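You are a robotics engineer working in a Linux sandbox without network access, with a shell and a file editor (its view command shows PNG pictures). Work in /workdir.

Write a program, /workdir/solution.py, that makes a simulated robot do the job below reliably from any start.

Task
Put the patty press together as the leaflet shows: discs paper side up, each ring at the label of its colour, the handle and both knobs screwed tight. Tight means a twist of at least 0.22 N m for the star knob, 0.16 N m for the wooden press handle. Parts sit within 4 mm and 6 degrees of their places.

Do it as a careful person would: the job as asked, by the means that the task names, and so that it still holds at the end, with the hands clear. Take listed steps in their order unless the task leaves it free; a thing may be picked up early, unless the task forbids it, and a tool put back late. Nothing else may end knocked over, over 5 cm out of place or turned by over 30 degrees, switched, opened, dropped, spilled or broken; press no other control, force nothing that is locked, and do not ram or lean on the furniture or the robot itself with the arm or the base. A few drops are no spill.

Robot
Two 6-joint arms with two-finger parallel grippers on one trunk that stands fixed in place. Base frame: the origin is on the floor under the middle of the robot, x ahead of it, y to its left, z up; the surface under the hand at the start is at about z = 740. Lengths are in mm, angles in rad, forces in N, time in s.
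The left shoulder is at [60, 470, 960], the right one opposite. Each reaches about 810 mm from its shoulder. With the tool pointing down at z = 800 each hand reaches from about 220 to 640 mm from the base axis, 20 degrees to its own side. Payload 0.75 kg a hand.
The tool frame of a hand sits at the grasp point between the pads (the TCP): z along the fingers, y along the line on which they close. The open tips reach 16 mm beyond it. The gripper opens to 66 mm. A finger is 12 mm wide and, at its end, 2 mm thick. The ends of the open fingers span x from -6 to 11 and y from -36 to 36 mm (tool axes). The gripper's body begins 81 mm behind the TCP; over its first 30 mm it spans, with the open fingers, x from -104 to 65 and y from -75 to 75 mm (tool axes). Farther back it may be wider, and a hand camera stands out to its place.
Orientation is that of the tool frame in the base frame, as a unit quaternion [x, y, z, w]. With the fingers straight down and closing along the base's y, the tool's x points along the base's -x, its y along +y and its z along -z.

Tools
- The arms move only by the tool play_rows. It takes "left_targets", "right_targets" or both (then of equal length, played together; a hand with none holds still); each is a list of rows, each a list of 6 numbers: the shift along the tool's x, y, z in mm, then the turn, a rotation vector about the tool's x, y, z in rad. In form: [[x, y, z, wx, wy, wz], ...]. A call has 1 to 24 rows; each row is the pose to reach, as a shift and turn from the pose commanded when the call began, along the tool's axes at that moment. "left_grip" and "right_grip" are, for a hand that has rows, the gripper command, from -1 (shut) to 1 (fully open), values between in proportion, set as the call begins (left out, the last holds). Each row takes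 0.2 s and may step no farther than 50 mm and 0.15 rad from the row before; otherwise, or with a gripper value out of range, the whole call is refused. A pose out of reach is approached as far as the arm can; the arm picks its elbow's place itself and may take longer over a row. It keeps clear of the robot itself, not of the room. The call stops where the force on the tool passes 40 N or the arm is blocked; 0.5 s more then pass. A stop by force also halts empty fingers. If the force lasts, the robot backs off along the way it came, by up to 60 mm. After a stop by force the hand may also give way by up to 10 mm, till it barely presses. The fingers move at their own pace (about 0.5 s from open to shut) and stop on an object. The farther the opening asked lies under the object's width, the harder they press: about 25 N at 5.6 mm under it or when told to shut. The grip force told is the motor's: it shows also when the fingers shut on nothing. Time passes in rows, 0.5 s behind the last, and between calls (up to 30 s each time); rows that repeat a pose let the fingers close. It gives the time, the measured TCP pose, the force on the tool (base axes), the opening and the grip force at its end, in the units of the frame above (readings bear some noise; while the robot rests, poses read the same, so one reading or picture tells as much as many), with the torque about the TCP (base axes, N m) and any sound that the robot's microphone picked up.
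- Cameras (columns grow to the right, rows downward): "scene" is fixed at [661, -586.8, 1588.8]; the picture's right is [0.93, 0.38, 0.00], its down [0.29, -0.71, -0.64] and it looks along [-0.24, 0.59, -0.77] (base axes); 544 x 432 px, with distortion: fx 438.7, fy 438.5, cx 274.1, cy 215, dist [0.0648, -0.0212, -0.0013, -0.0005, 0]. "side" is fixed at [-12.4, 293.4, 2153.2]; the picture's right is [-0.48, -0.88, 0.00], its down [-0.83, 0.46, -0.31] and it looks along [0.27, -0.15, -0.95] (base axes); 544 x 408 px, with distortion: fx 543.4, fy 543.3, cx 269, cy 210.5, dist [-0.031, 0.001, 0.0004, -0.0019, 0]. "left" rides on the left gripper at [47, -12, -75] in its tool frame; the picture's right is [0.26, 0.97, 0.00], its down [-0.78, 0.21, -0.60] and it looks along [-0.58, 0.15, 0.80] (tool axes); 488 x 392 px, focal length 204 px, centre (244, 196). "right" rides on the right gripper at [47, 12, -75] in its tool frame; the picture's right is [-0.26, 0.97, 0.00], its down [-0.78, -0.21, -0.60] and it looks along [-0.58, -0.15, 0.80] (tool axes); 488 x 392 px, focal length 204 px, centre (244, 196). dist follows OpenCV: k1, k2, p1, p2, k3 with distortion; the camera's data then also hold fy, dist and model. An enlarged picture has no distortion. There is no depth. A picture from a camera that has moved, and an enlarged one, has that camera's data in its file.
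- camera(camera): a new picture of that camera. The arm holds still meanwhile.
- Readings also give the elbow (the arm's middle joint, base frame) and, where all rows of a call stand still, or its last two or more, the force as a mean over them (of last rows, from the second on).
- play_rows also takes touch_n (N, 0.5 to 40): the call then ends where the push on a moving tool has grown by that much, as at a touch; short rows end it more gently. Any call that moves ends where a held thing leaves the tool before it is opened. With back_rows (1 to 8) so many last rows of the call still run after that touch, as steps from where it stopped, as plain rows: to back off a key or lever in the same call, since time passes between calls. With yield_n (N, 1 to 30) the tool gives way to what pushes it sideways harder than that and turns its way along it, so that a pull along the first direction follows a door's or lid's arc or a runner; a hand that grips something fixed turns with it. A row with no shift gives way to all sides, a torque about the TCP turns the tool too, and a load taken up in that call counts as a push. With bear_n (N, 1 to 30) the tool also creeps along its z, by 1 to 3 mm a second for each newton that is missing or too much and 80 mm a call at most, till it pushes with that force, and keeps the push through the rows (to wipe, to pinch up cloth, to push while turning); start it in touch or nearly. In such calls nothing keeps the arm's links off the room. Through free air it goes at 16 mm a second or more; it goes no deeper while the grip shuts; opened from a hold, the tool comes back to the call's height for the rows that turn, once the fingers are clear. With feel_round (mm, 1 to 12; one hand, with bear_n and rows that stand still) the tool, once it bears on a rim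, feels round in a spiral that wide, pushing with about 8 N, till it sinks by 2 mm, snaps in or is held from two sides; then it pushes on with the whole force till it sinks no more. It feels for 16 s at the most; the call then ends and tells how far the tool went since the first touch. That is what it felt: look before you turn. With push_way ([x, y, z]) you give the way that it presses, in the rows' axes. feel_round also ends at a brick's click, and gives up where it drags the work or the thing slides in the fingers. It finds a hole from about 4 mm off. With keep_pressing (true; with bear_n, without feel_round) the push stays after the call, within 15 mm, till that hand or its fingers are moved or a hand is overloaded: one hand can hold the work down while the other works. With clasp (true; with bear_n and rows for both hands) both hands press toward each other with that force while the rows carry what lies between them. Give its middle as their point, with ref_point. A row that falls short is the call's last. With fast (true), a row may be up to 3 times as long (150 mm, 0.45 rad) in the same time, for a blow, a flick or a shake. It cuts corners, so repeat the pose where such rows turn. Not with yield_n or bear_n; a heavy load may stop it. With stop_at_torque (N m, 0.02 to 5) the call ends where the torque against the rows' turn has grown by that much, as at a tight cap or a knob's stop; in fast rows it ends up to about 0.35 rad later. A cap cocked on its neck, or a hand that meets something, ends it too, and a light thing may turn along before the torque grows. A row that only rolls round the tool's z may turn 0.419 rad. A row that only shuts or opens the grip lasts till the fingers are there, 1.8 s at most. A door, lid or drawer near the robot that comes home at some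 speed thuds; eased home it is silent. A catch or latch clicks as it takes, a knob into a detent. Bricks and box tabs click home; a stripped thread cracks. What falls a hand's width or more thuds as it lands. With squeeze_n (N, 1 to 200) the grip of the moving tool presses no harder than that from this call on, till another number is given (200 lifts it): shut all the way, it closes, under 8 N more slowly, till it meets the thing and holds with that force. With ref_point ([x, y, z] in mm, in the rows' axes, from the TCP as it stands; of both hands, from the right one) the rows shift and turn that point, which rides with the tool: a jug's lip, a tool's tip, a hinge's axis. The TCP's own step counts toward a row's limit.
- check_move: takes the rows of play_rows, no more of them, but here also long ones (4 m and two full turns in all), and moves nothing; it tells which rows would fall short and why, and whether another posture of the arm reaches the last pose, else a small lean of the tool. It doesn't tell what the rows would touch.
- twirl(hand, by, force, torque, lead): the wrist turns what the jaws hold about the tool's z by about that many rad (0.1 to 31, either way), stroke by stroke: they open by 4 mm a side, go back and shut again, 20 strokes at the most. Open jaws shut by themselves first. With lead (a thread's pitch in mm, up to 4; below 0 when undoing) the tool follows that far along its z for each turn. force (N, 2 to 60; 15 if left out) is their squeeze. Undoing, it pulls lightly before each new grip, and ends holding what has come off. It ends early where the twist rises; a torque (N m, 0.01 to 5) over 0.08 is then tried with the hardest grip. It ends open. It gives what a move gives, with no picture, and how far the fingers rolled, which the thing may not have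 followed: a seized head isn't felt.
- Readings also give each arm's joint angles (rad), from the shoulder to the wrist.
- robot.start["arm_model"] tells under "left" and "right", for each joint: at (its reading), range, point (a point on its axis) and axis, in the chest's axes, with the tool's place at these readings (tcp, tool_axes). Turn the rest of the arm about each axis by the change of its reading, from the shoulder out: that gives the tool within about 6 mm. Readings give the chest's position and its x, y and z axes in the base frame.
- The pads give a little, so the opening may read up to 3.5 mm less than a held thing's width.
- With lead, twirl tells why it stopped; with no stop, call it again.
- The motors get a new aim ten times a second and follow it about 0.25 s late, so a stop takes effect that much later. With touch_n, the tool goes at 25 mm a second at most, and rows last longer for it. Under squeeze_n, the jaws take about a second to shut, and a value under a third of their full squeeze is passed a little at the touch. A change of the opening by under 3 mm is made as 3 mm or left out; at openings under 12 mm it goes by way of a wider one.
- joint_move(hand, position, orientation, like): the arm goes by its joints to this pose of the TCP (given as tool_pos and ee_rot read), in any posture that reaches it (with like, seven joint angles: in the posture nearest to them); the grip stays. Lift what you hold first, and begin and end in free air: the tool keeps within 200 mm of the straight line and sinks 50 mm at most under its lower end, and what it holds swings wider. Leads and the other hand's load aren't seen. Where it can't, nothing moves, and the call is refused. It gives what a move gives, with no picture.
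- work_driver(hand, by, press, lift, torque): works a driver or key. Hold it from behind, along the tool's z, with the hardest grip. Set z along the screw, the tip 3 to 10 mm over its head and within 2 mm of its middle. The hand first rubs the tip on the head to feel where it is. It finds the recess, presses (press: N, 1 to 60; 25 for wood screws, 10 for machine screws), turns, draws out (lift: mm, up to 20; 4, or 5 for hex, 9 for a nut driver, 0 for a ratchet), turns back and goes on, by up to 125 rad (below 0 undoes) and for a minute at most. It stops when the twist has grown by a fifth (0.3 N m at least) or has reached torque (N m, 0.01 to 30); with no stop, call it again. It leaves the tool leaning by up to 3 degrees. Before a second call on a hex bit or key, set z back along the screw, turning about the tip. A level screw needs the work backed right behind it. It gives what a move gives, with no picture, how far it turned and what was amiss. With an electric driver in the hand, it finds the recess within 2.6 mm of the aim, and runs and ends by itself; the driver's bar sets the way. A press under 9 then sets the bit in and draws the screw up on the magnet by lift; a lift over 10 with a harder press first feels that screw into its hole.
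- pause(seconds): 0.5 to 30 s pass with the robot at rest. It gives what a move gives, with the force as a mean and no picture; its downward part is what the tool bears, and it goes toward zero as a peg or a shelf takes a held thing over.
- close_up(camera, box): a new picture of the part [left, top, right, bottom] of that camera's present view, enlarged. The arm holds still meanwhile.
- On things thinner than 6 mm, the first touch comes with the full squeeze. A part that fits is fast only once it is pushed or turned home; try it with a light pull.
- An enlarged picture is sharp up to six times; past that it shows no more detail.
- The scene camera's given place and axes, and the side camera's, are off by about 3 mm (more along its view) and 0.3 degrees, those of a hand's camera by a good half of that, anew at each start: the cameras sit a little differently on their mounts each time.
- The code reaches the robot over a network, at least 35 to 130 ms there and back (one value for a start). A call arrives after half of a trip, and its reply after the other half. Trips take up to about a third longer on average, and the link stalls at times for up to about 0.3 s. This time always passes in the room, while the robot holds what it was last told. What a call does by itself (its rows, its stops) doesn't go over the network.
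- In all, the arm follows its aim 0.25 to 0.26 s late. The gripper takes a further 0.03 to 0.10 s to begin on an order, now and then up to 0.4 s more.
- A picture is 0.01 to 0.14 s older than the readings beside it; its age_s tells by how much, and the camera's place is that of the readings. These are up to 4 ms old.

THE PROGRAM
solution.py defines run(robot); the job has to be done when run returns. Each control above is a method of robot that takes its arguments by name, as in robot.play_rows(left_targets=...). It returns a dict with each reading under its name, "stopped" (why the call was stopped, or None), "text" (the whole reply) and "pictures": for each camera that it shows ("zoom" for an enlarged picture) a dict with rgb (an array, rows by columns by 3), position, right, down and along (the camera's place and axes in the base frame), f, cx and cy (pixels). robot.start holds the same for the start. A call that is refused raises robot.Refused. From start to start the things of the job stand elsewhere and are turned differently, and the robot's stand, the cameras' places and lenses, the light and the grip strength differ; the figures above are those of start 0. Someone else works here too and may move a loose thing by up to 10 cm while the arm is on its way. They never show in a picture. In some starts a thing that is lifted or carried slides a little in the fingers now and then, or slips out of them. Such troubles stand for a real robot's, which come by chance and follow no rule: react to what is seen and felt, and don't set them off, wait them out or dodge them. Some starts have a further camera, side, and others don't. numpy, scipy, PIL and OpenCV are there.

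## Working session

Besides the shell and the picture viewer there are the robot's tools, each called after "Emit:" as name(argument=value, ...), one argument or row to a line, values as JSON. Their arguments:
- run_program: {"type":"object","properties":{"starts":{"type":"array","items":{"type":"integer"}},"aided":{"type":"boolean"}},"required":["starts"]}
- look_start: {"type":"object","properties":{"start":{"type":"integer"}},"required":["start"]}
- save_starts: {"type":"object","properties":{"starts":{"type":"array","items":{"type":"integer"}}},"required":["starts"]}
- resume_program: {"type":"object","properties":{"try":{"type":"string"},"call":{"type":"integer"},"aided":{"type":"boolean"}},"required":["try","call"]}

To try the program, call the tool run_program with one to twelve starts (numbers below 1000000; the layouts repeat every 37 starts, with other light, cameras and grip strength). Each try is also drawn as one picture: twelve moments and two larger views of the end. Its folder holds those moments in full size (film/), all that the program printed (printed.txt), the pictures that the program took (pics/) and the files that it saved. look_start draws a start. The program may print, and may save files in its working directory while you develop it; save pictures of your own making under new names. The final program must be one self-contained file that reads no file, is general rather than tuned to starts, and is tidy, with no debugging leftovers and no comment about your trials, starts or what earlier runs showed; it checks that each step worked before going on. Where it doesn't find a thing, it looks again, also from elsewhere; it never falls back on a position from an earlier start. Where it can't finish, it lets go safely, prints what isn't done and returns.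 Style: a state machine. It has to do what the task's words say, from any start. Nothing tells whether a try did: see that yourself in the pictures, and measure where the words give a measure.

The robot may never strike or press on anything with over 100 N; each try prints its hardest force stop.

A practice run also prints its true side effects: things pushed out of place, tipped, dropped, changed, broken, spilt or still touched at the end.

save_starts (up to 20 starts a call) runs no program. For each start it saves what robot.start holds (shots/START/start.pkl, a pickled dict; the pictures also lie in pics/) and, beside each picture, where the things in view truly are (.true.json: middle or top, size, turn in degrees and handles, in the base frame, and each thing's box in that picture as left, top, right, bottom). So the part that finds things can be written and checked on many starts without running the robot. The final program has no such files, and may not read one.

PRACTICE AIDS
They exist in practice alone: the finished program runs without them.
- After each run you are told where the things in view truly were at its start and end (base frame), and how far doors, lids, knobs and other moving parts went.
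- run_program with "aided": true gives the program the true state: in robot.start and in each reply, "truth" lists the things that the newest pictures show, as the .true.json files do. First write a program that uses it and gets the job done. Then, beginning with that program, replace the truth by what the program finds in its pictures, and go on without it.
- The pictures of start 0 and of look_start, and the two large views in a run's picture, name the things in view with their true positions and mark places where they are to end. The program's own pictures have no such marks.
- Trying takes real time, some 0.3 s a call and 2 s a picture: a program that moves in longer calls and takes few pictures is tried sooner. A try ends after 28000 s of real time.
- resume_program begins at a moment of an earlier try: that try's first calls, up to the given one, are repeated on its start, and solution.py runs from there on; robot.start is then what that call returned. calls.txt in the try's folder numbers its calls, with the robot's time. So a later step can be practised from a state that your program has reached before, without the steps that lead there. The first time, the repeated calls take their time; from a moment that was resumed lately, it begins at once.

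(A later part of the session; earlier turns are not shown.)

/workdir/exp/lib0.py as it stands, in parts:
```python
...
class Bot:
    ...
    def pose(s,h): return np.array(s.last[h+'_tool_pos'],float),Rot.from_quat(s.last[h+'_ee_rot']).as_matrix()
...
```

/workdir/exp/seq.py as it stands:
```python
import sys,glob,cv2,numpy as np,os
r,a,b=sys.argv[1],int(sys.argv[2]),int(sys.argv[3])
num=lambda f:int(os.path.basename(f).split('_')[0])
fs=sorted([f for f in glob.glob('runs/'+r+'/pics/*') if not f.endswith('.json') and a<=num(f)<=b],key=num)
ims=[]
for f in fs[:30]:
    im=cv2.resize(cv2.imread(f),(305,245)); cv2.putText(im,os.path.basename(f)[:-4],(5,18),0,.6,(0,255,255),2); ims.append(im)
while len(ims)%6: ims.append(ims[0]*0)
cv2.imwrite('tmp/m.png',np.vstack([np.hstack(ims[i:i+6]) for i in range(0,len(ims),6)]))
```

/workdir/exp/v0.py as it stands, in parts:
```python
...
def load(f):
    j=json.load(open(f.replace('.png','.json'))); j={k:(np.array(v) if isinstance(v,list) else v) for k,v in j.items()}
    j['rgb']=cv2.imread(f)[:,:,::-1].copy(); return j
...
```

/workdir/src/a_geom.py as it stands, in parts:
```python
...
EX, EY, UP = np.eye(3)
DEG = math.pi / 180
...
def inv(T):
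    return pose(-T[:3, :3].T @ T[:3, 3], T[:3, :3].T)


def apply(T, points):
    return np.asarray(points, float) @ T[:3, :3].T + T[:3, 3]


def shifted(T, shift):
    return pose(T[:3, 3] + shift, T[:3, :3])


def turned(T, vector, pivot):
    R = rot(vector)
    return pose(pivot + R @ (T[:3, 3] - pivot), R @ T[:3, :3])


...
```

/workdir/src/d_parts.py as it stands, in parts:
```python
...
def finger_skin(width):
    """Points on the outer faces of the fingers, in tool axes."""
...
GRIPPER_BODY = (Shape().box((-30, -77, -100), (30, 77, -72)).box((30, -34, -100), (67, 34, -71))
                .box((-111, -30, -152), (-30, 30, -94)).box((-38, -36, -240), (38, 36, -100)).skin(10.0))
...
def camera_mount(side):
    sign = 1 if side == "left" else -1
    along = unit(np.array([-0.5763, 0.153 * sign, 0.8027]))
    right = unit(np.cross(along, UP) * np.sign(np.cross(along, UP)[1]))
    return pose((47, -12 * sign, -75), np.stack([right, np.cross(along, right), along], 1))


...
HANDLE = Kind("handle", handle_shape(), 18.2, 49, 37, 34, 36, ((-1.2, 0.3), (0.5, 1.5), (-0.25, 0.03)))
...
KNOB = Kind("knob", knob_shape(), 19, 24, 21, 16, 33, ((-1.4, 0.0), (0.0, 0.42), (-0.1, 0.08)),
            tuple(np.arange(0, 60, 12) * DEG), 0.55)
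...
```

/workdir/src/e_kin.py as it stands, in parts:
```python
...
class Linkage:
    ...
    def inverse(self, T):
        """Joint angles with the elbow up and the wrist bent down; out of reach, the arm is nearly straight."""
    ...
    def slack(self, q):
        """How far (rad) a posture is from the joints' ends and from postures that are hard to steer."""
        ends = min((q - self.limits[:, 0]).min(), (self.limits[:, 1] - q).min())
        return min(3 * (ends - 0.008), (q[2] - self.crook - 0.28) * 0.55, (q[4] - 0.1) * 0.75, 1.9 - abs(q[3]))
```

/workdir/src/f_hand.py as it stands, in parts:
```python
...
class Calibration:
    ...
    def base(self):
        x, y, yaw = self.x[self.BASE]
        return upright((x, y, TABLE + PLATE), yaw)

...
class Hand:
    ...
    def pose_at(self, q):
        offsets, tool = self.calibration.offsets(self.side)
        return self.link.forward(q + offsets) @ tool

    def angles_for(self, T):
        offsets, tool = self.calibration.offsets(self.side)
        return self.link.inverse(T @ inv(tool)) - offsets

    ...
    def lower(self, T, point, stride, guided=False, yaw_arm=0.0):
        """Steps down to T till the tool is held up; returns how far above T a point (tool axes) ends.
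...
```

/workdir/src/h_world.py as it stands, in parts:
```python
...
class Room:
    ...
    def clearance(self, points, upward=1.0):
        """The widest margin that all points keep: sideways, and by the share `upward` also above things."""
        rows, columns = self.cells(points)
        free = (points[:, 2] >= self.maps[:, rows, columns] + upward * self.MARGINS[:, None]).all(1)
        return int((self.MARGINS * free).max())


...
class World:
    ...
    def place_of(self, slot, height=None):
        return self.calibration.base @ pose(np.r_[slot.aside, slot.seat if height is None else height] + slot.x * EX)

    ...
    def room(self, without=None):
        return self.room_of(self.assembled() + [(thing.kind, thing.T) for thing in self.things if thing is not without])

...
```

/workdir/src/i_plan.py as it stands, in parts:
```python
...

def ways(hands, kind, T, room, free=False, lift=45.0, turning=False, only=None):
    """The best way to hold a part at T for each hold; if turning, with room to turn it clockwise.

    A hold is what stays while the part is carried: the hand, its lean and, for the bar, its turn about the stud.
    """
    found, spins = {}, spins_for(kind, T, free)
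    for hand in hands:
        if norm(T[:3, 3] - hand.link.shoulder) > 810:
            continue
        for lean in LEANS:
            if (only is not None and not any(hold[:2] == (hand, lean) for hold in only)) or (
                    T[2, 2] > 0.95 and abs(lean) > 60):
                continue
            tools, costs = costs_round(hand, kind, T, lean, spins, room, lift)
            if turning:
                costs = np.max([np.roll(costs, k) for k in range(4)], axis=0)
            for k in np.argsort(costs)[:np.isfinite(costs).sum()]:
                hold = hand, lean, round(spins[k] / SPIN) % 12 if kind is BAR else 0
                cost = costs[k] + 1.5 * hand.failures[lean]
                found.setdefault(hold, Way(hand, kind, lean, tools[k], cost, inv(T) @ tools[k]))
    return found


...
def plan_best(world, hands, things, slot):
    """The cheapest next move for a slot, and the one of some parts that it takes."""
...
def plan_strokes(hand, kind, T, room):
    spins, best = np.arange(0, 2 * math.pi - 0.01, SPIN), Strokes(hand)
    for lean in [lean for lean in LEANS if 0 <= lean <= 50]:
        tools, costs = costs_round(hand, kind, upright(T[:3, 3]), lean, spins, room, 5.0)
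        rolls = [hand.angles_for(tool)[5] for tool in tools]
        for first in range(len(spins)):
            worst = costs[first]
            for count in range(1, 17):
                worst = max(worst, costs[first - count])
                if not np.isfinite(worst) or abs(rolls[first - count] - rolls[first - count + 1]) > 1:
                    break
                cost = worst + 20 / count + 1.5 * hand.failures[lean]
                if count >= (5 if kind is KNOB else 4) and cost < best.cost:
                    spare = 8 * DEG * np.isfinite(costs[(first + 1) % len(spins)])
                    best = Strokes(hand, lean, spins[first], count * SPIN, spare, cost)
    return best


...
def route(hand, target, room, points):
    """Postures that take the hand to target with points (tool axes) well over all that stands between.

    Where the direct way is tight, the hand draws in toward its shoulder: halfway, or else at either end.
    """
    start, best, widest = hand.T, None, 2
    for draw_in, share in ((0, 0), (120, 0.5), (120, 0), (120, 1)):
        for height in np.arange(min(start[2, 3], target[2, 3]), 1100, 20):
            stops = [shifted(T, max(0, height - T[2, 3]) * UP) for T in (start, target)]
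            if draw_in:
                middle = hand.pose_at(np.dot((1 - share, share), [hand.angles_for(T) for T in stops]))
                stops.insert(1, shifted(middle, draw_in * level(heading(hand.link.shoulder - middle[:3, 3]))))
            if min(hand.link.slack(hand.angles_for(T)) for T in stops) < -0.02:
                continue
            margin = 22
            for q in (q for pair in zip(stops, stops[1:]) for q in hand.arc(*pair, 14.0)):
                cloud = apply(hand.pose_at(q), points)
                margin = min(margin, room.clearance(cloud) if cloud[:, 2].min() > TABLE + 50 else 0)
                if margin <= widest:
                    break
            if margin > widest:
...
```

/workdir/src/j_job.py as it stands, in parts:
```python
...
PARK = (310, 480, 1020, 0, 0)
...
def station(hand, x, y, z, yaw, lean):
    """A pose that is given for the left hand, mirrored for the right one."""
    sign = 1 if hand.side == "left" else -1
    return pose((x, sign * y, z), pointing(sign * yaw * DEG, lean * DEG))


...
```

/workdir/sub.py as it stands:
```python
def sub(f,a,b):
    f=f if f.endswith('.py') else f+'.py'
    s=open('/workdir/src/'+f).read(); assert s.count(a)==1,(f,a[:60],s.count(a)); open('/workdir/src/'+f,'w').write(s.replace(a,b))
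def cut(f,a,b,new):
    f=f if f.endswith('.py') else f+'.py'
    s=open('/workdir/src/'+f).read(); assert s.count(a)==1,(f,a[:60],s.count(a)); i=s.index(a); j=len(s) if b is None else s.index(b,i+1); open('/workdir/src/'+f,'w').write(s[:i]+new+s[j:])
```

```bash
cd /workdir && python3 exp/seq.py 044_start325 1625 1800; for n in 1660_right 1665_right 1689_right 1696_right 1723_right 1732_right 1741_right 1750_right 1759_right 1768_right 1777_right 1787_right 1796_right; do python3 -c "
import json;j=json.load(open('runs/044_start325/pics/$n.json'));print('$n',j['position'],j['along'],j['right'])"; done; cat src/h_world.py | sed -n 1,200p
```

```text
1660_right [468.2, -233.5, 961.7] [0.7517, 0.2734, -0.6001] [-0.3232, 0.946, 0.0261]
1665_right [405.4, -366.0, 912.7] [-0.0392, -0.17, -0.9846] [-0.0152, 0.9854, -0.1695]
1689_right [483.7, 41.1, 1005.4] [-0.0914, 0.0991, -0.9909] [0.9062, -0.4042, -0.124]
1696_right [486.8, 41.4, 972.7] [-0.0799, 0.094, -0.9923] [0.9051, -0.4104, -0.1117]
1723_right [477.9, 41.2, 1090.5] [-0.0459, 0.1424, -0.9887] [0.6831, -0.7178, -0.1351]
1732_right [477.4, 41.0, 1155.2] [-0.0417, 0.1404, -0.9892] [0.6879, -0.714, -0.1303]
1741_right [461.4, 21.8, 1205.9] [-0.042, 0.1398, -0.9893] [0.6896, -0.7125, -0.1299]
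1750_right [442.3, -1.6, 1254.2] [-0.0317, 0.1514, -0.988] [0.692, -0.7099, -0.1309]
1759_right [422.1, -26.4, 1299.1] [-0.0215, 0.1629, -0.9864] [0.6947, -0.7071, -0.132]
1768_right [401.7, -51.4, 1332.3] [-0.0199, 0.164, -0.9863] [0.6956, -0.7064, -0.1314]
1777_right [379.9, -77.8, 1367.2] [-0.0111, 0.173, -0.9848] [0.6976, -0.7043, -0.1315]
1787_right [360.2, -102.5, 1390.2] [-0.0083, 0.172, -0.9851] [0.6968, -0.7056, -0.1291]
1796_right [339.0, -128.7, 1416.0] [0.0024, 0.1835, -0.983] [0.6989, -0.7034, -0.1296]

# ---------------------------------------------------------------------------
# What is known of the table
# ---------------------------------------------------------------------------

@dataclass(eq=False)
class Thing:
    """A loose part."""
    kind: Kind
    T: np.ndarray
    merit: float = 1.0          # how well it was seen
    home: np.ndarray = None     # for a part that lies askew on the press, its former pose on the table

    @property
    def middle(self):
        return apply(self.T, (0, 0, self.kind.height / 2))

    @property
    def stands(self):
        return self.T[2, 2] > 0.9

    @property
    def fallen(self):
        return not self.stands and self.kind in (SLEEVE, SPRING)

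    @property
    def table_pose(self):
        return resting(self) if self.home is None else self.home

    def ways_round(self):
        """The poses that it may be taken to have: a fallen sleeve or spring is the same from both ends."""
        return [self.T] + [self.T @ pose(self.kind.height * UP, rot(math.pi * EX))] * self.fallen

    def like(self, other, within=15):
        """Its pose, if it may be the other one seen anew; else None."""
        if self.kind is other.kind and norm(self.middle - other.middle) < within:
            return next((T for T in self.ways_round() if T[:3, 2] @ other.T[:3, 2] > math.cos(12 * DEG)), None)
        return None

    def overlaps(self, other):
        a, b = (thing.T @ pose((0, 0, thing.kind.height / 2)) for thing in (self, other))
        spines = [apply(T, np.linspace(-140, 140, 29)[:, None] * EX * (thing.kind is BAR))[:, :2]
                  for T, thing in ((a, self), (b, other))]
        return norm(spines[0][:, None] - spines[1], axis=2).min() < max(0.8 * (self.kind.radius + other.kind.radius), 22)


def lying(kind):
    """The pose of a part on its side at the origin, for those that can lie."""
    rise = 8.5 * DEG if kind is HANDLE else 0.0
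    height = 16.3 if kind is HANDLE else kind.radius
    return pose((0, 0, TABLE + height), rot((math.pi / 2 - rise) * EY)) @ pose((0, 0, -kind.height / 2))


def resting(thing):
    """The nearest pose in which a part rests."""
    kind, T = thing.kind, thing.T
    if thing.home is not None:
        return T
    if thing.stands:
        return upright((*T[:2, 3], TABLE), heading(T[:, 0]))
    return upright((*thing.middle[:2], 0), heading(T[:, 2])) @ lying(kind)


def rests(kind, fallen):
    """Ways in which a part may be met with: pose, turns about the vertical, height of its plainest edges."""
    yaws = {BAR: np.arange(0, 180, 3) * DEG, KNOB: KNOB.yaws}.get(kind, (0.0,))
    standing = (pose((0, 0, TABLE)), yaws, TABLE + kind.rim)
    on_side = (lying(kind), np.arange(0, 360 if kind is HANDLE else 180, 15) * DEG, TABLE + kind.radius)
    if kind is HANDLE:
        return [on_side, standing]
    return [standing, on_side] if fallen and kind in (SLEEVE, SPRING) else [standing]


def on_table(picture, thing):
    """Whether the picture has the part's colour on it and the bare table round it."""
    kind, T = thing.kind, thing.T
    if not kind.may_show(np.median(colours_at(picture, kind.skin, kind.shape, T), axis=0)):
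        return False
    shadow = apply(T, kind.skin)[:, :2]
    ways = np.array([level(angle)[:2] for angle in np.arange(0, 360, 10) * DEG])
    fringe = np.c_[shadow[(shadow @ ways.T).argmax(0)] + 7 * ways, np.full(len(ways), TABLE)]
    if kind is BAR:
        fringe = apply(T, [(x, y, 0) for x in range(-150, 151, 15) for y in (-24, 24)])
    return is_table(colours_at(picture, apply(inv(T), fringe), kind.shape, T)).mean() > 0.42


def sightings(picture, kinds, fallen):
    """The parts of these kinds that a wide picture shows on the table, best first."""
    found = []
    for kind in kinds:
        coarse, score, shown = (2.0, 0.85, 0.25) if kind is BAR else (1.0, 0.75, 0.5)
        for rest, yaws, height in rests(kind, fallen):
            starts = guesses(picture, kind.far, rest, yaws, height, 30, coarse, 0.2)
            for T in [T for T in starts if on_table(picture, Thing(kind, T))][:6]:
                fit = refine([picture], kind.far, Fit(T, scatter(3, 2, 0.01, 0.08)), None, (), 4 * coarse)
                sharp = picture.f / norm(fit.T[:3, 3] - picture.place[:3, 3])
                thing = Thing(kind, fit.T, fit.score ** 3 * fit.shown * math.sqrt(sharp))
                if fit.score > score and fit.shown > shown and on_table(picture, thing):
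                    found.append(thing)
    return sorted(found, key=lambda thing: -thing.merit)


@dataclass(eq=False)
class Slot:
    """A place in the press. Heights are those of the part's foot over the plate."""
    name: str
    kind: Kind
    x: float
    entry: float            # where the part first meets what takes it
    seat: float             # where it ends
    twist: float = 0.0      # N m from which it is tight, if it is screwed
    height: float = None    # where the part is; None while the place is empty
    aside: tuple = (0, 0)   # how far the place lies from its middle, for the play of the bar
    tight: bool = False

    @property
    def filled(self):
        return self.height is not None

    @property
    def done(self):
        return self.filled and (self.tight or not self.twist)


def leaflet_steps():
    pins = [(f"at the {colour} label", x) for colour, x in LABEL_X.items()]
    posts = [("on the red side's post", -POST_X), ("on the green side's post", POST_X)]
    return ([Slot("disc " + where, DISC, x, PIN_TOP, 0) for where, x in pins]
            + [Slot(kind.name, kind, LABEL_X[colour], 9, 0) for colour, kind in RINGS.items()]
            + [Slot("follower " + where, FOLLOWER, x, 26, 9) for where, x in pins]
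            + [Slot("sleeve " + where, SLEEVE, x, POST_TOP, 0) for where, x in posts]
            + [Slot("bar", BAR, 0, POST_TOP, 46), Slot("handle", HANDLE, 0, 70, 57.5, 0.16)]
            + [Slot("spring " + where, SPRING, x, POST_TOP, 58) for where, x in posts]
            + [Slot("knob " + where, KNOB, x, POST_TOP, SHOULDER, 0.22) for where, x in posts])


class Room:
    """A map of how high things stand, in several copies that are widened by growing margins."""

    CELL, MARGINS = 2.0, np.array([2, 4, 8, 14, 22])
    STAND_FRONT, STAND_TOP, NEIGHBOURS = 184.0, 840.0, 105.0

    def __init__(self, clouds, outline):
        self.size = ((REGION[1] - REGION[0]) / self.CELL).astype(int)
        heights = np.full(self.size, TABLE, np.float32)
        points = np.vstack(clouds)
        np.maximum.at(heights, self.cells(points), points[:, 2])
        x, y = (low + self.CELL * np.arange(count) for low, count in zip(REGION[0], self.size))
        heights[x < self.STAND_FRONT] = self.STAND_TOP
        heights[:, (y < outline[:, 1].min() - self.NEIGHBOURS) | (y > outline[:, 1].max() + self.NEIGHBOURS)] = TABLE + 130
        self.maps = np.array([cv2.dilate(heights, cv2.getStructuringElement(cv2.MORPH_ELLIPSE, (m + 1, m + 1)))
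                              for m in self.MARGINS.tolist()])

    def cells(self, points):
        return tuple(np.clip(np.round((points[:, :2] - REGION[0]) / self.CELL).astype(int), 0, self.size - 1).T)

    def clearance(self, points, upward=1.0):
        """The widest margin that all points keep: sideways, and by the share `upward` also above things."""
        rows, columns = self.cells(points)
        free = (points[:, 2] >= self.maps[:, rows, columns] + upward * self.MARGINS[:, None]).all(1)
        return int((self.MARGINS * free).max())


class Sight(Enum):
    SEEN = auto()
    HIDDEN = auto()     # too little of the thing's place is in view
    MISSED = auto()     # the place is in view, but the thing isn't


class World:
    def __init__(self, calibration):
        self.calibration, self.leaflet, self.ground = calibration, Leaflet(), Ground()
        self.things, self.slots, self.has_base = [], leaflet_steps(), False
        self.barred = []        # points of the table that turned out not to be free

    def place_of(self, slot, height=None):
        return self.calibration.base @ pose(np.r_[slot.aside, slot.seat if height is None else height] + slot.x * EX)

    def assembled(self, without=None):
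        return [(slot.kind, self.place_of(slot, slot.height)) for slot in self.slots
                if slot.filled and slot is not without]

    def occluders(self, without=None):
        return [(POSTS, self.calibration.base, -0.3)] + [(kind.shape, T, 1.0) for kind, T in self.assembled(without)]

    def wanted(self):
        """The kinds of the parts that aren't in the press yet, one entry for each part."""
        return [slot.kind for slot in self.slots if not slot.filled]

    def missing(self):
        wanted = self.wanted()
        return [kind for kind in dict.fromkeys(wanted) if sum(t.kind is kind for t in self.things) < wanted.count(kind)]

    def room_of(self, solids):
        clouds = [apply(T, kind.skin) for kind, T in [(BASE, self.calibration.base), *solids]]
        return Room(clouds + [apply(self.leaflet.T, Leaflet.SKIN)], self.ground.outline)

    def room(self, without=None):
        return self.room_of(self.assembled() + [(thing.kind, thing.T) for thing in self.things if thing is not without])
```

View /workdir/tmp/m.png

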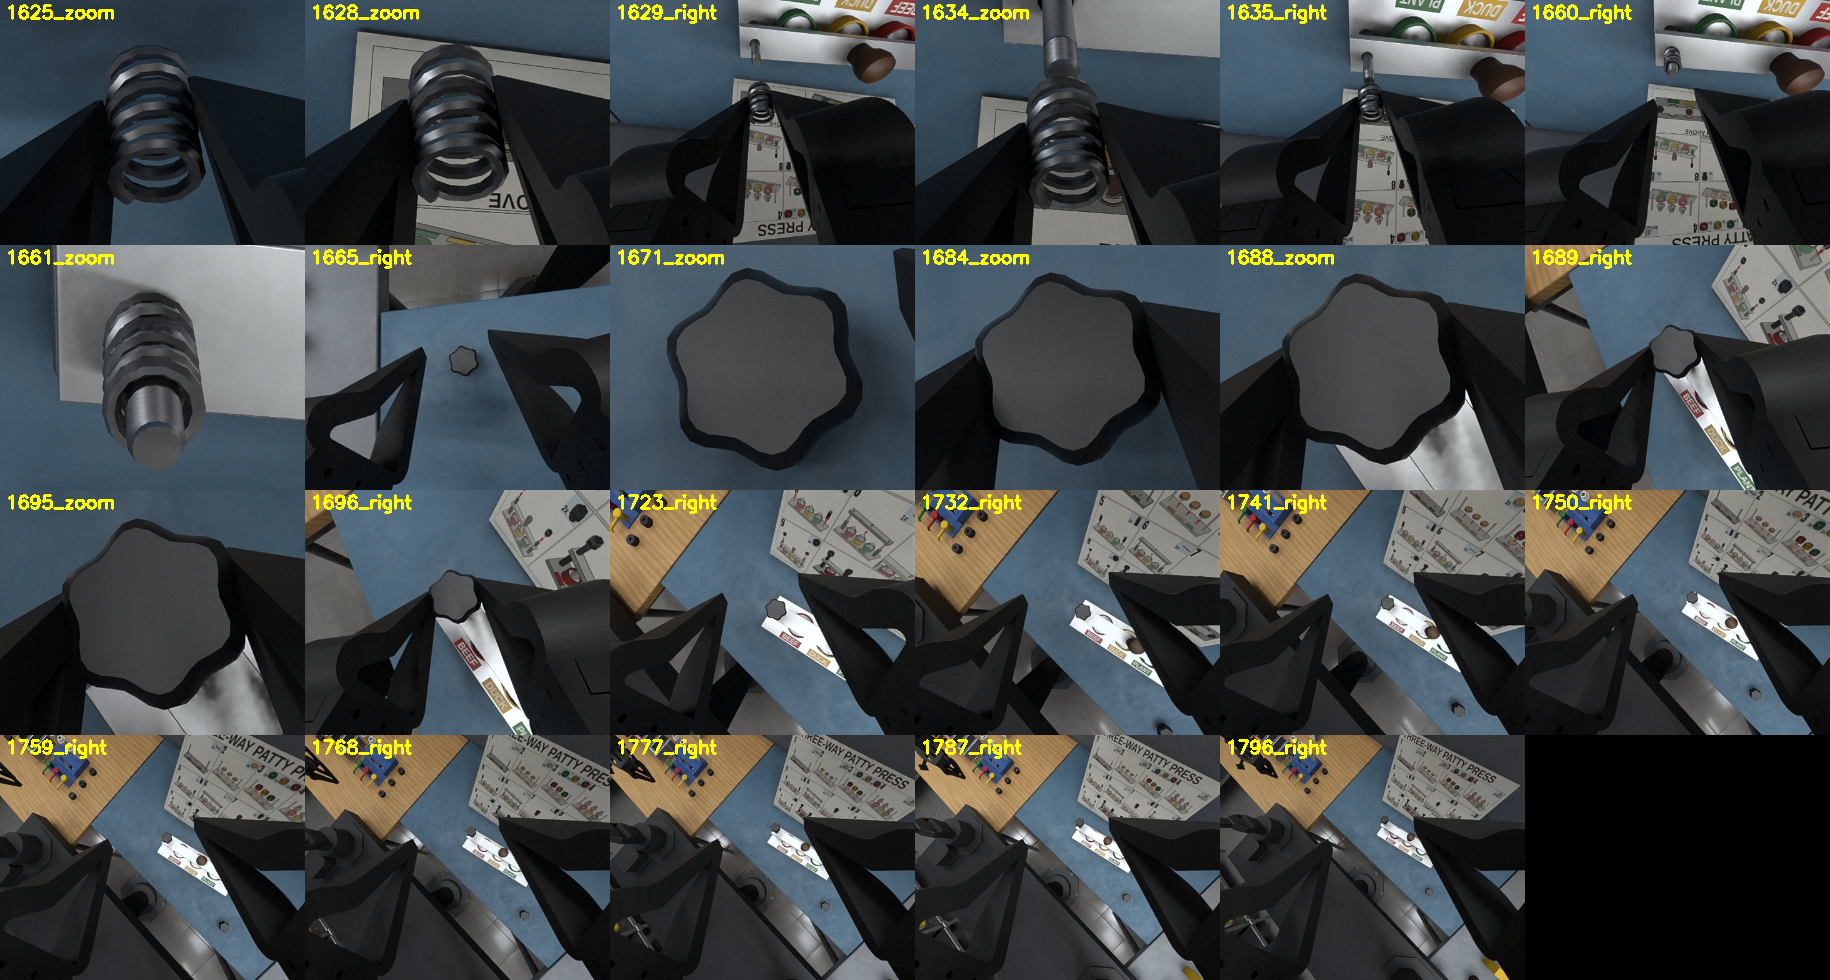

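```bash
cd /workdir && ls -d runs/*start29* runs/*start66* runs/*start103* runs/*start140* runs/*start177* runs/*start214* runs/*start251* 2>/dev/null; ls runs/*/log.pkl | tail -30
cat > exp/rt.py <<'E'
from exp.lg import *
L=Log(sys.argv[1]); ks=sorted(L.d['snaps']); print(len(ks),ks[-12:])
job=L.job(ks[-1]); hand=job.hands[0]; w=job.world
print([s.name for s in w.slots if not s.filled], w.calibration.base[:3,3])
j=json.load(open('runs/044_start325/pics/1723_right.json'))
C=pose(j['position'],Rotation.from_matrix(np.array([j['right'],j['down'],j['along']]).T).as_matrix())
T=C@inv(camera_mount('right'))
for dz in (-130,-100,-80,-65,-50,0,65):
    hand.q=hand.link.inverse(shifted(T,dz*UP)); hand.width=45
    pts=np.vstack([GRIPPER_BODY,finger_skin(45)])
    try:
        r=route(hand,station(hand,*PARK),w.room(),pts); res=('ok',len(r),min(w.room().clearance(apply(hand.pose_at(q),pts)) for q in r),round(min(map(hand.link.slack,r)),3))
    except Trouble as e: res=str(e)
    print(dz,hand.T[:3,3],'slack %.3f'%hand.link.slack(hand.q),'clear',w.room().clearance(apply(hand.T,pts)),res)
E
./py exp/rt.py 033_start29
```

```text
runs/032_start29
runs/033_start29
runs/034_start103
runs/044_start296
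runs/044_start297
runs/044_start298
runs/044_start299
runs/035_start161/log.pkl
runs/035_start36/log.pkl
runs/035_start73/log.pkl
runs/036_start154/log.pkl
runs/039_start191/log.pkl
runs/039_start197/log.pkl
runs/039_start199/log.pkl
runs/039_start200/log.pkl
runs/039_start201/log.pkl
runs/039_start203/log.pkl
runs/039_start204/log.pkl
runs/039_start205/log.pkl
runs/039_start206/log.pkl
runs/039_start208/log.pkl
runs/039_start209/log.pkl
runs/039_start210/log.pkl
runs/040_start209/log.pkl
runs/041_start26/log.pkl
runs/042_start228/log.pkl
runs/042_start229/log.pkl
runs/042_start232/log.pkl
runs/042_start239/log.pkl
runs/042_start240/log.pkl
runs/042_start242/log.pkl
runs/042_start245/log.pkl
runs/042_start246/log.pkl
runs/042_start248/log.pkl
runs/042_start249/log.pkl
runs/042_start250/log.pkl
runs/042_start252/log.pkl
69 [797, 802, 828, 830, 835, 839, 859, 860, 863, 886, 945, 1003]
['follower at the green label', "sleeve on the red side's post", "sleeve on the green side's post", 'bar', 'handle', "spring on the red side's post", "spring on the green side's post", "knob on the red side's post", "knob on the green side's post"] [511.7 -80.2 754. ]
-130 [485.26  49.97 871.95] slack -0.001 clear 14 ('ok', 31, 22, np.float64(-0.016))
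-100 [484.98  50.15 901.96] slack -0.012 clear 22 ('ok', 31, 22, np.float64(-0.012))
-80 [484.79  50.27 921.96] slack -0.019 clear 22 ('ok', 31, 22, np.float64(-0.019))
-65 [484.64  50.37 936.97] slack -0.024 clear 22 there is no clear way for the right hand
-50 [484.49  50.46 951.97] slack -0.028 clear 22 there is no clear way for the right hand
0 [ 483.99   50.78 1001.98] slack -0.042 clear 22 there is no clear way for the right hand
65 [ 483.28   51.21 1066.98] slack -0.060 clear 22 there is no clear way for the right hand
```

```bash
cd /workdir && cat >> exp/rt.py <<'E'
    print('     ',hand.q.round(3).tolist(),'bend',round(hand.q[2]-hand.link.crook,3))
print(hand.link.limits.T)
E
./py exp/rt.py 033_start29; cat runs/033_start29/printed.txt | grep -v '^ ' | grep -i 'no clear' | head; grep -l 'no clear way' runs/*/printed.txt
```

```text
69 [797, 802, 828, 830, 835, 839, 859, 860, 863, 886, 945, 1003]
['follower at the green label', "sleeve on the red side's post", "sleeve on the green side's post", 'bar', 'handle', "spring on the red side's post", "spring on the green side's post", "knob on the red side's post", "knob on the green side's post"] [511.7 -80.2 754. ]
-130 [485.26  49.97 871.95] slack -0.001 clear 14 ('ok', 31, 22, np.float64(-0.016))
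      [0.896, 0.815, 1.091, 0.03, 0.521, 3.047] bend 0.895
-100 [484.98  50.15 901.96] slack -0.012 clear 22 ('ok', 31, 22, np.float64(-0.012))
      [0.896, 0.777, 1.058, 0.027, 0.592, 3.05] bend 0.862
-80 [484.79  50.27 921.96] slack -0.019 clear 22 ('ok', 31, 22, np.float64(-0.019))
      [0.896, 0.757, 1.028, 0.025, 0.643, 3.053] bend 0.832
-65 [484.64  50.37 936.97] slack -0.024 clear 22 there is no clear way for the right hand
      [0.896, 0.744, 1.0, 0.024, 0.683, 3.054] bend 0.804
-50 [484.49  50.46 951.97] slack -0.028 clear 22 there is no clear way for the right hand
      [0.896, 0.733, 0.969, 0.022, 0.725, 3.056] bend 0.773
0 [ 483.99   50.78 1001.98] slack -0.042 clear 22 there is no clear way for the right hand
      [0.896, 0.72, 0.826, 0.019, 0.881, 3.06] bend 0.631
65 [ 483.28   51.21 1066.98] slack -0.060 clear 22 there is no clear way for the right hand
      [0.896, 0.804, 0.45, 0.016, 1.173, 3.066] bend 0.254
[[-3.05 -1.82  0.03 -3.05 -1.83 -3.05]
 [ 3.05  1.22  3.11  3.05  2.2   3.05]]
carry (follower at the green label): there is no clear way for the left hand
runs/022_start0/printed.txt
runs/022_start8/printed.txt
runs/032_start29/printed.txt
runs/033_start29/printed.txt
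runs/042_start228/printed.txt
runs/042_start229/printed.txt
runs/042_start232/printed.txt
runs/042_start239/printed.txt
runs/042_start240/printed.txt
runs/042_start242/printed.txt
runs/042_start245/printed.txt
runs/042_start246/printed.txt
runs/042_start248/printed.txt
runs/042_start249/printed.txt
runs/042_start250/printed.txt
runs/042_start252/printed.txt
runs/044_start325/printed.txt
```

```bash
cd /workdir && cat > exp/rt2.py <<'E'
# plans for screwed parts at the logged moments: which put is chosen and how the wrist's roll goes in the first turn
from exp.lg import *
for run in sys.argv[1:]:
    L=Log(run)
    for k in sorted(L.d['snaps']):
        name,d=pickle.loads(L.d['snaps'][k])
        if 'choose' not in str(name).lower(): continue
        try: job=L.job(k)
        except Exception as e: print(run,k,'ERR',e); break
        w=job.world; slot=next((s for s in w.slots if not s.filled),None)
        if slot is None or slot.kind not in (KNOB,HANDLE): continue
        slot.twist=0.2
        things=[t for t in w.things if t.kind is slot.kind]
        if not things: continue
        for h in job.hands: h.failures.clear()
        m,t=plan_best(w,job.hands,things,slot)
        if m.put is None: print(run,k,slot.name,'none'); continue
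        h=m.put.hand; p=w.place_of(slot)[:3,3]
        rolls=[round(h.angles_for(turned(m.put.tool,-a*DEG*UP,p))[5],2) for a in (0,15,30,45)] if m.spot is None else 'relay'
        print(run,k,slot.name[:22],h.side,m.put.lean,'%.2f'%m.cost,np.array(rolls),flush=True)
E
runs=$(ls -d runs/039_* runs/034_start103 | sed 's/runs.//'); nproc; time (echo $runs | xargs -n1 -P4 ./py exp/rt2.py | sort > tmp/rt_before.txt); cat tmp/rt_before.txt
```

```text
2
039_start191 1328 handle right 53 2.99 [1.89 1.84 1.84 1.83]
039_start191 1774 knob on the red side's right 0 4.14 relay
039_start191 1820 knob on the red side's left 23 1.11 [-0.6  -0.26  0.11  0.48]
039_start191 2042 knob on the green side right 16 0.78 [-0.71 -0.38 -0.03  0.32]
039_start191 2046 knob on the green side right 16 0.77 [-0.71 -0.38 -0.03  0.32]
039_start191 2456 knob on the green side right 16 0.77 [-0.71 -0.38 -0.03  0.32]
039_start197 1001 handle right 95 10.83 relay
039_start197 1058 handle left 42 3.20 [-0.71 -0.1   0.58  1.  ]
039_start197 1517 knob on the red side's left 30 1.86 [-0.71 -0.25  0.27  0.73]
039_start197 1873 knob on the green side right 8 0.30 [-0.51 -0.22  0.07  0.36]
039_start199 1057 handle right 82 8.64 relay
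039_start199 1107 handle left 42 3.05 [-0.95 -0.58  0.05  0.69]
039_start199 1608 knob on the red side's right 0 3.47 relay
039_start199 1656 knob on the red side's left 16 0.45 [-0.38 -0.06  0.27  0.59]
039_start199 2005 knob on the green side right 16 0.80 [-0.61 -0.29  0.04  0.37]
039_start200 1229 handle right -40 3.07 [-1.43 -1.3  -1.2  -1.09]
039_start200 1595 knob on the red side's right 8 0.64 [-0.22  0.07  0.36  0.65]
039_start200 1843 knob on the green side right -15 0.42 [-0.38 -0.15  0.07  0.3 ]
039_start201 1179 knob on the red side's right 0 0.15 [-0.28 -0.01  0.25  0.51]
039_start201 1511 knob on the green side right 30 2.35 [-0.69 -0.32  0.11  0.54]
039_start201 812 handle right 53 3.35 [2.16 2.11 2.11 2.12]
039_start203 1042 handle right 58 15.58 [1.9  1.75 1.69 1.61]
039_start203 1047 handle right 82 8.66 relay
039_start203 1097 handle left 48 3.32 [-1.17 -0.83 -0.    0.81]
039_start203 1697 knob on the red side's right 0 3.71 relay
039_start203 1742 knob on the red side's left 23 0.73 [-0.54 -0.17  0.22  0.58]
039_start203 2329 knob on the green side right 16 0.94 [-0.58 -0.27  0.06  0.39]
039_start204 1369 knob on the red side's right 36 2.92 [-0.74 -0.32  0.19  0.64]
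039_start204 1730 knob on the green side right 0 0.17 [-0.5  -0.24  0.03  0.29]
039_start204 980 handle right 48 3.04 [1.79 1.81 1.85 1.9 ]
039_start205 1160 handle right 36 3.15 [-1.51 -1.34 -1.11 -0.75]
039_start205 1560 knob on the red side's right 42 3.74 [-0.79 -0.35  0.28  0.8 ]
039_start205 1912 knob on the green side right 16 0.74 [-0.64 -0.31  0.05  0.4 ]
039_start206 1327 handle right 30 1.76 [-0.68 -0.3   0.14  0.55]
039_start206 1835 knob on the red side's right 0 5.80 relay
039_start206 1882 knob on the red side's left 42 2.78 [-0.95 -0.49  0.18  0.73]
039_start206 2114 knob on the green side right 16 0.65 [-0.48 -0.16  0.17  0.49]
039_start206 2118 knob on the green side right 16 0.67 [-0.47 -0.15  0.17  0.49]
039_start206 2526 knob on the green side right 16 0.62 [-0.47 -0.15  0.17  0.49]
039_start208 1220 handle right 36 2.45 [-0.65 -0.18  0.35  0.78]
039_start208 1743 knob on the red side's right 0 4.13 relay
039_start208 1788 knob on the red side's left 30 1.25 [-0.59 -0.17  0.29  0.71]
039_start208 2397 knob on the green side right 23 1.19 [-0.41 -0.03  0.35  0.7 ]
039_start209 1033 handle right -40 3.14 [-1.85 -1.66 -1.52 -1.41]
039_start209 1552 knob on the red side's left 23 0.87 [-0.74 -0.39  0.01  0.41]
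039_start209 1902 knob on the green side right 0 0.20 [-0.28 -0.02  0.24  0.5 ]
039_start210 1186 handle right 36 3.11 [0.28 0.8  1.12 1.34]
039_start210 1675 knob on the red side's right 0 5.68 relay
039_start210 1725 knob on the red side's left 36 2.75 [-0.82 -0.41  0.1   0.57]
039_start210 1959 knob on the green side right 0 0.14 [-0.37 -0.11  0.15  0.41]
039_start210 1963 knob on the green side right 0 0.14 [-0.37 -0.11  0.15  0.41]
039_start210 2373 knob on the green side right 0 0.14 [-0.37 -0.11  0.15  0.41]Traceback (most recent call last):
  File "/workdir/exp/rt2.py", line 4, in <module>
    L=Log(run)
  File "/workdir/exp/lg.py", line 5, in __init__
    s.d=pickle.load(open(f'runs/{run}/log.pkl','rb')); s.pics=s.d['pics']; s.fits=s.d['fits']; s.run=run
                    ~~~~^^^^^^^^^^^^^^^^^^^^^^^^^^^^
FileNotFoundError: [Errno 2] No such file or directory: 'runs/034_start103/log.pkl'

real	0m26.560s
user	0m48.943s
sys	0m1.335s
```

```bash
cd /workdir && cat > exp/rt3.py <<'E'
from exp.lg import *
for run in sys.argv[1:]:
    L=Log(run); job=L.job(sorted(L.d['snaps'])[-1]); w=job.world
    for s in w.slots[:-2]: s.height=s.seat; s.tight=True
    w.things=[t for t in w.things if t.kind is KNOB]; slot=w.slots[-2]; slot.twist=.22
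    for h in job.hands: h.failures.clear()
    x0=job.calibration.x.copy()
    for d in (-.08,-.04,0,.04,.08):
        job.calibration.x=x0.copy(); job.calibration.x[23]+=d
        m,t=plan_best(w,job.hands,w.things,slot)
        h=m.put.hand; p=w.place_of(slot)[:3,3]
        rolls=[round(h.angles_for(turned(m.put.tool,-a*DEG*UP,p))[5],2) for a in (0,15,30,45)] if m.spot is None else 'relay'
        print(run,d,h.side,m.put.lean,'%.2f'%m.cost,np.array(rolls),flush=True)
E
./py exp/rt3.py 032_start29 033_start29
cat > tmp/ed.py <<'E'
from sub import *
sub('i_plan.py','''def ways(hands, kind, T, room, free=False''','''def at_end_stop(hand, tools):
    """For each of the poses round a part, whether the wrist meets its end stop on the way to the one before."""
    rolls = np.array([hand.angles_for(tool)[5] for tool in tools])
    return np.abs(rolls - np.roll(rolls, 1)) > 1


def ways(hands, kind, T, room, free=False''')
sub('i_plan.py','''            if turning:
''','''            if turning:
                costs[at_end_stop(hand, tools)] = math.inf
''')
sub('i_plan.py','''        rolls = [hand.angles_for(tool)[5] for tool in tools]
''','''        stopped = at_end_stop(hand, tools)
''')
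sub('i_plan.py','''abs(rolls[first - count] - rolls[first - count + 1]) > 1:''','''stopped[first - count + 1]:''')
sub('i_plan.py','''    start, best, widest = hand.T, None, 2
''','''    start, best, widest = hand.T, None, 2
    least_slack = min(0.0, hand.link.slack(hand.q)) - 0.02
''')
sub('i_plan.py','''for T in stops) < -0.02:''','''for T in stops) < least_slack:''')
E
PYTHONPATH=/workdir python3 tmp/ed.py && diff tmp/src_043/i_plan.py src/i_plan.py; ./py exp/rt3.py 032_start29 033_start29; ./py exp/rt.py 033_start29 | grep slack; runs=$(ls -d runs/039_* | sed 's/runs.//'); echo $runs | xargs -n1 -P2 ./py exp/rt2.py | sort > tmp/rt_after.txt; diff tmp/rt_before.txt tmp/rt_after.txt
```

```text
032_start29 -0.08 right -40 3.49 [ 2.38  2.83 -2.86 -2.36]
032_start29 -0.04 right -40 3.47 [ 2.34  2.79 -2.9  -2.4 ]
032_start29 0 right -40 3.45 [ 2.3   2.75 -2.94 -2.44]
032_start29 0.04 right 42 3.52 [-0.93 -0.46  0.19  0.71]
032_start29 0.08 right 42 3.51 [-0.97 -0.5   0.15  0.67]
033_start29 -0.08 right -40 3.49 [ 2.38  2.83 -2.86 -2.36]
033_start29 -0.04 right -40 3.47 [ 2.34  2.79 -2.9  -2.4 ]
033_start29 0 right -40 3.45 [ 2.3   2.75 -2.94 -2.44]
033_start29 0.04 right 42 3.54 [-0.92 -0.46  0.19  0.71]
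033_start29 0.08 right 42 3.53 [-0.96 -0.5   0.15  0.67]
82a83,88
> def at_end_stop(hand, tools):
>     """For each of the poses round a part, whether the wrist meets its end stop on the way to the one before."""
>     rolls = np.array([hand.angles_for(tool)[5] for tool in tools])
>     return np.abs(rolls - np.roll(rolls, 1)) > 1
> 
> 
97a104
>                 costs[at_end_stop(hand, tools)] = math.inf
282c289
<         rolls = [hand.angles_for(tool)[5] for tool in tools]
---
>         stopped = at_end_stop(hand, tools)
287c294
<                 if not np.isfinite(worst) or abs(rolls[first - count] - rolls[first - count + 1]) > 1:
---
>                 if not np.isfinite(worst) or stopped[first - count + 1]:
336a344
>     least_slack = min(0.0, hand.link.slack(hand.q)) - 0.02
343c351
<             if min(hand.link.slack(hand.angles_for(T)) for T in stops) < -0.02:
---
>             if min(hand.link.slack(hand.angles_for(T)) for T in stops) < least_slack:
032_start29 -0.08 right 42 3.51 [-0.81 -0.34  0.31  0.83]
032_start29 -0.04 right 42 3.53 [-0.85 -0.38  0.27  0.79]
032_start29 0 right 42 3.53 [-0.89 -0.42  0.23  0.75]
032_start29 0.04 right 42 3.52 [-0.93 -0.46  0.19  0.71]
032_start29 0.08 right 42 3.51 [-0.97 -0.5   0.15  0.67]
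033_start29 -0.08 right 42 3.53 [-0.8  -0.34  0.31  0.83]
033_start29 -0.04 right 42 3.55 [-0.84 -0.38  0.27  0.79]
033_start29 0 right 42 3.55 [-0.88 -0.42  0.23  0.75]
033_start29 0.04 right 42 3.54 [-0.92 -0.46  0.19  0.71]
033_start29 0.08 right 42 3.53 [-0.96 -0.5   0.15  0.67]
-130 [485.26  49.97 871.95] slack -0.001 clear 14 ('ok', 31, 22, np.float64(-0.016))
-100 [484.98  50.15 901.96] slack -0.012 clear 22 ('ok', 31, 22, np.float64(-0.012))
-80 [484.79  50.27 921.96] slack -0.019 clear 22 ('ok', 31, 22, np.float64(-0.019))
-65 [484.64  50.37 936.97] slack -0.024 clear 22 ('ok', 31, 22, np.float64(-0.024))
-50 [484.49  50.46 951.97] slack -0.028 clear 22 ('ok', 31, 22, np.float64(-0.028))
0 [ 483.99   50.78 1001.98] slack -0.042 clear 22 ('ok', 31, 22, np.float64(-0.042))
65 [ 483.28   51.21 1066.98] slack -0.060 clear 22 ('ok', 31, 22, np.float64(-0.06))
```

```bash
cd /workdir && cat > tmp/ed.py <<'E'
from sub import *
sub('i_plan.py','''            worst = costs[first]
''','''            worst, earlier = costs[first], (first + 1) % len(spins)
''')
sub('i_plan.py','''spare = 8 * DEG * np.isfinite(costs[(first + 1) % len(spins)])''','''spare = 8 * DEG * (np.isfinite(costs[earlier]) and not stopped[earlier])''')
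E
PYTHONPATH=/workdir python3 tmp/ed.py && ./mk && grep -c 'RESUME\|SPY' solution.py; wc -l solution.py; diff tmp/solution_043.py solution.py
cat > exp/rt4.py <<'E'
from exp.lg import *
old={}; exec(open('tmp/solution_043.py').read(),old)
for run in sys.argv[1:]:
    L=Log(run); job=L.job(sorted(L.d['snaps'])[-1]); w=job.world
    for s in w.slots: s.height=s.seat
    w.things=[]
    for s in w.slots:
        if s.kind in (KNOB,HANDLE):
            for h in job.hands:
                a=plan_strokes(h,s.kind,w.place_of(s),w.room()); b=old['plan_strokes'](h,old['KNOB' if s.kind is KNOB else 'HANDLE'],w.place_of(s),w.room())
                f=lambda p:(p.lean,round(p.first,2),round(p.span,2),round(float(p.spare),2),round(float(p.cost),2))
                print(run,s.name[:16],h.side,'same' if f(a)==f(b) else ('DIFF',f(a),f(b)),round(float(a.cost),1))
E
./py exp/rt4.py 033_start29 039_start191 039_start200 039_start205
```

```text
0
2371 solution.py
1560a1561,1566
> def at_end_stop(hand, tools):
>     """For each of the poses round a part, whether the wrist meets its end stop on the way to the one before."""
>     rolls = np.array([hand.angles_for(tool)[5] for tool in tools])
>     return np.abs(rolls - np.roll(rolls, 1)) > 1
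> 
> 
1575a1582
>                 costs[at_end_stop(hand, tools)] = math.inf
1760c1767
<         rolls = [hand.angles_for(tool)[5] for tool in tools]
---
>         stopped = at_end_stop(hand, tools)
1762c1769
<             worst = costs[first]
---
>             worst, earlier = costs[first], (first + 1) % len(spins)
1765c1772
<                 if not np.isfinite(worst) or abs(rolls[first - count] - rolls[first - count + 1]) > 1:
---
>                 if not np.isfinite(worst) or stopped[first - count + 1]:
1769c1776
<                     spare = 8 * DEG * np.isfinite(costs[(first + 1) % len(spins)])
---
>                     spare = 8 * DEG * (np.isfinite(costs[earlier]) and not stopped[earlier])
1814a1822
>     least_slack = min(0.0, hand.link.slack(hand.q)) - 0.02
1821c1829
<             if min(hand.link.slack(hand.angles_for(T)) for T in stops) < -0.02:
---
>             if min(hand.link.slack(hand.angles_for(T)) for T in stops) < least_slack:
033_start29 handle right same 4.2
033_start29 handle left same inf
033_start29 knob on the red  right same 7.2
033_start29 knob on the red  left same 4.4
033_start29 knob on the gree right same 2.1
033_start29 knob on the gree left same inf
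039_start191 handle right same 4.3
039_start191 handle left same inf
039_start191 knob on the red  right same 8.1
039_start191 knob on the red  left same 4.6
039_start191 knob on the gree right same 2.1
039_start191 knob on the gree left same inf
039_start200 handle right same 2.3
039_start200 handle left same inf
039_start200 knob on the red  right same 2.3
039_start200 knob on the red  left same 6.9
039_start200 knob on the gree right same 2.1
039_start200 knob on the gree left same inf
039_start205 handle right same 4.1
039_start205 handle left same inf
039_start205 knob on the red  right same 7.5
039_start205 knob on the red  left same 4.4
039_start205 knob on the gree right same 2.4
039_start205 knob on the gree left same inf
```

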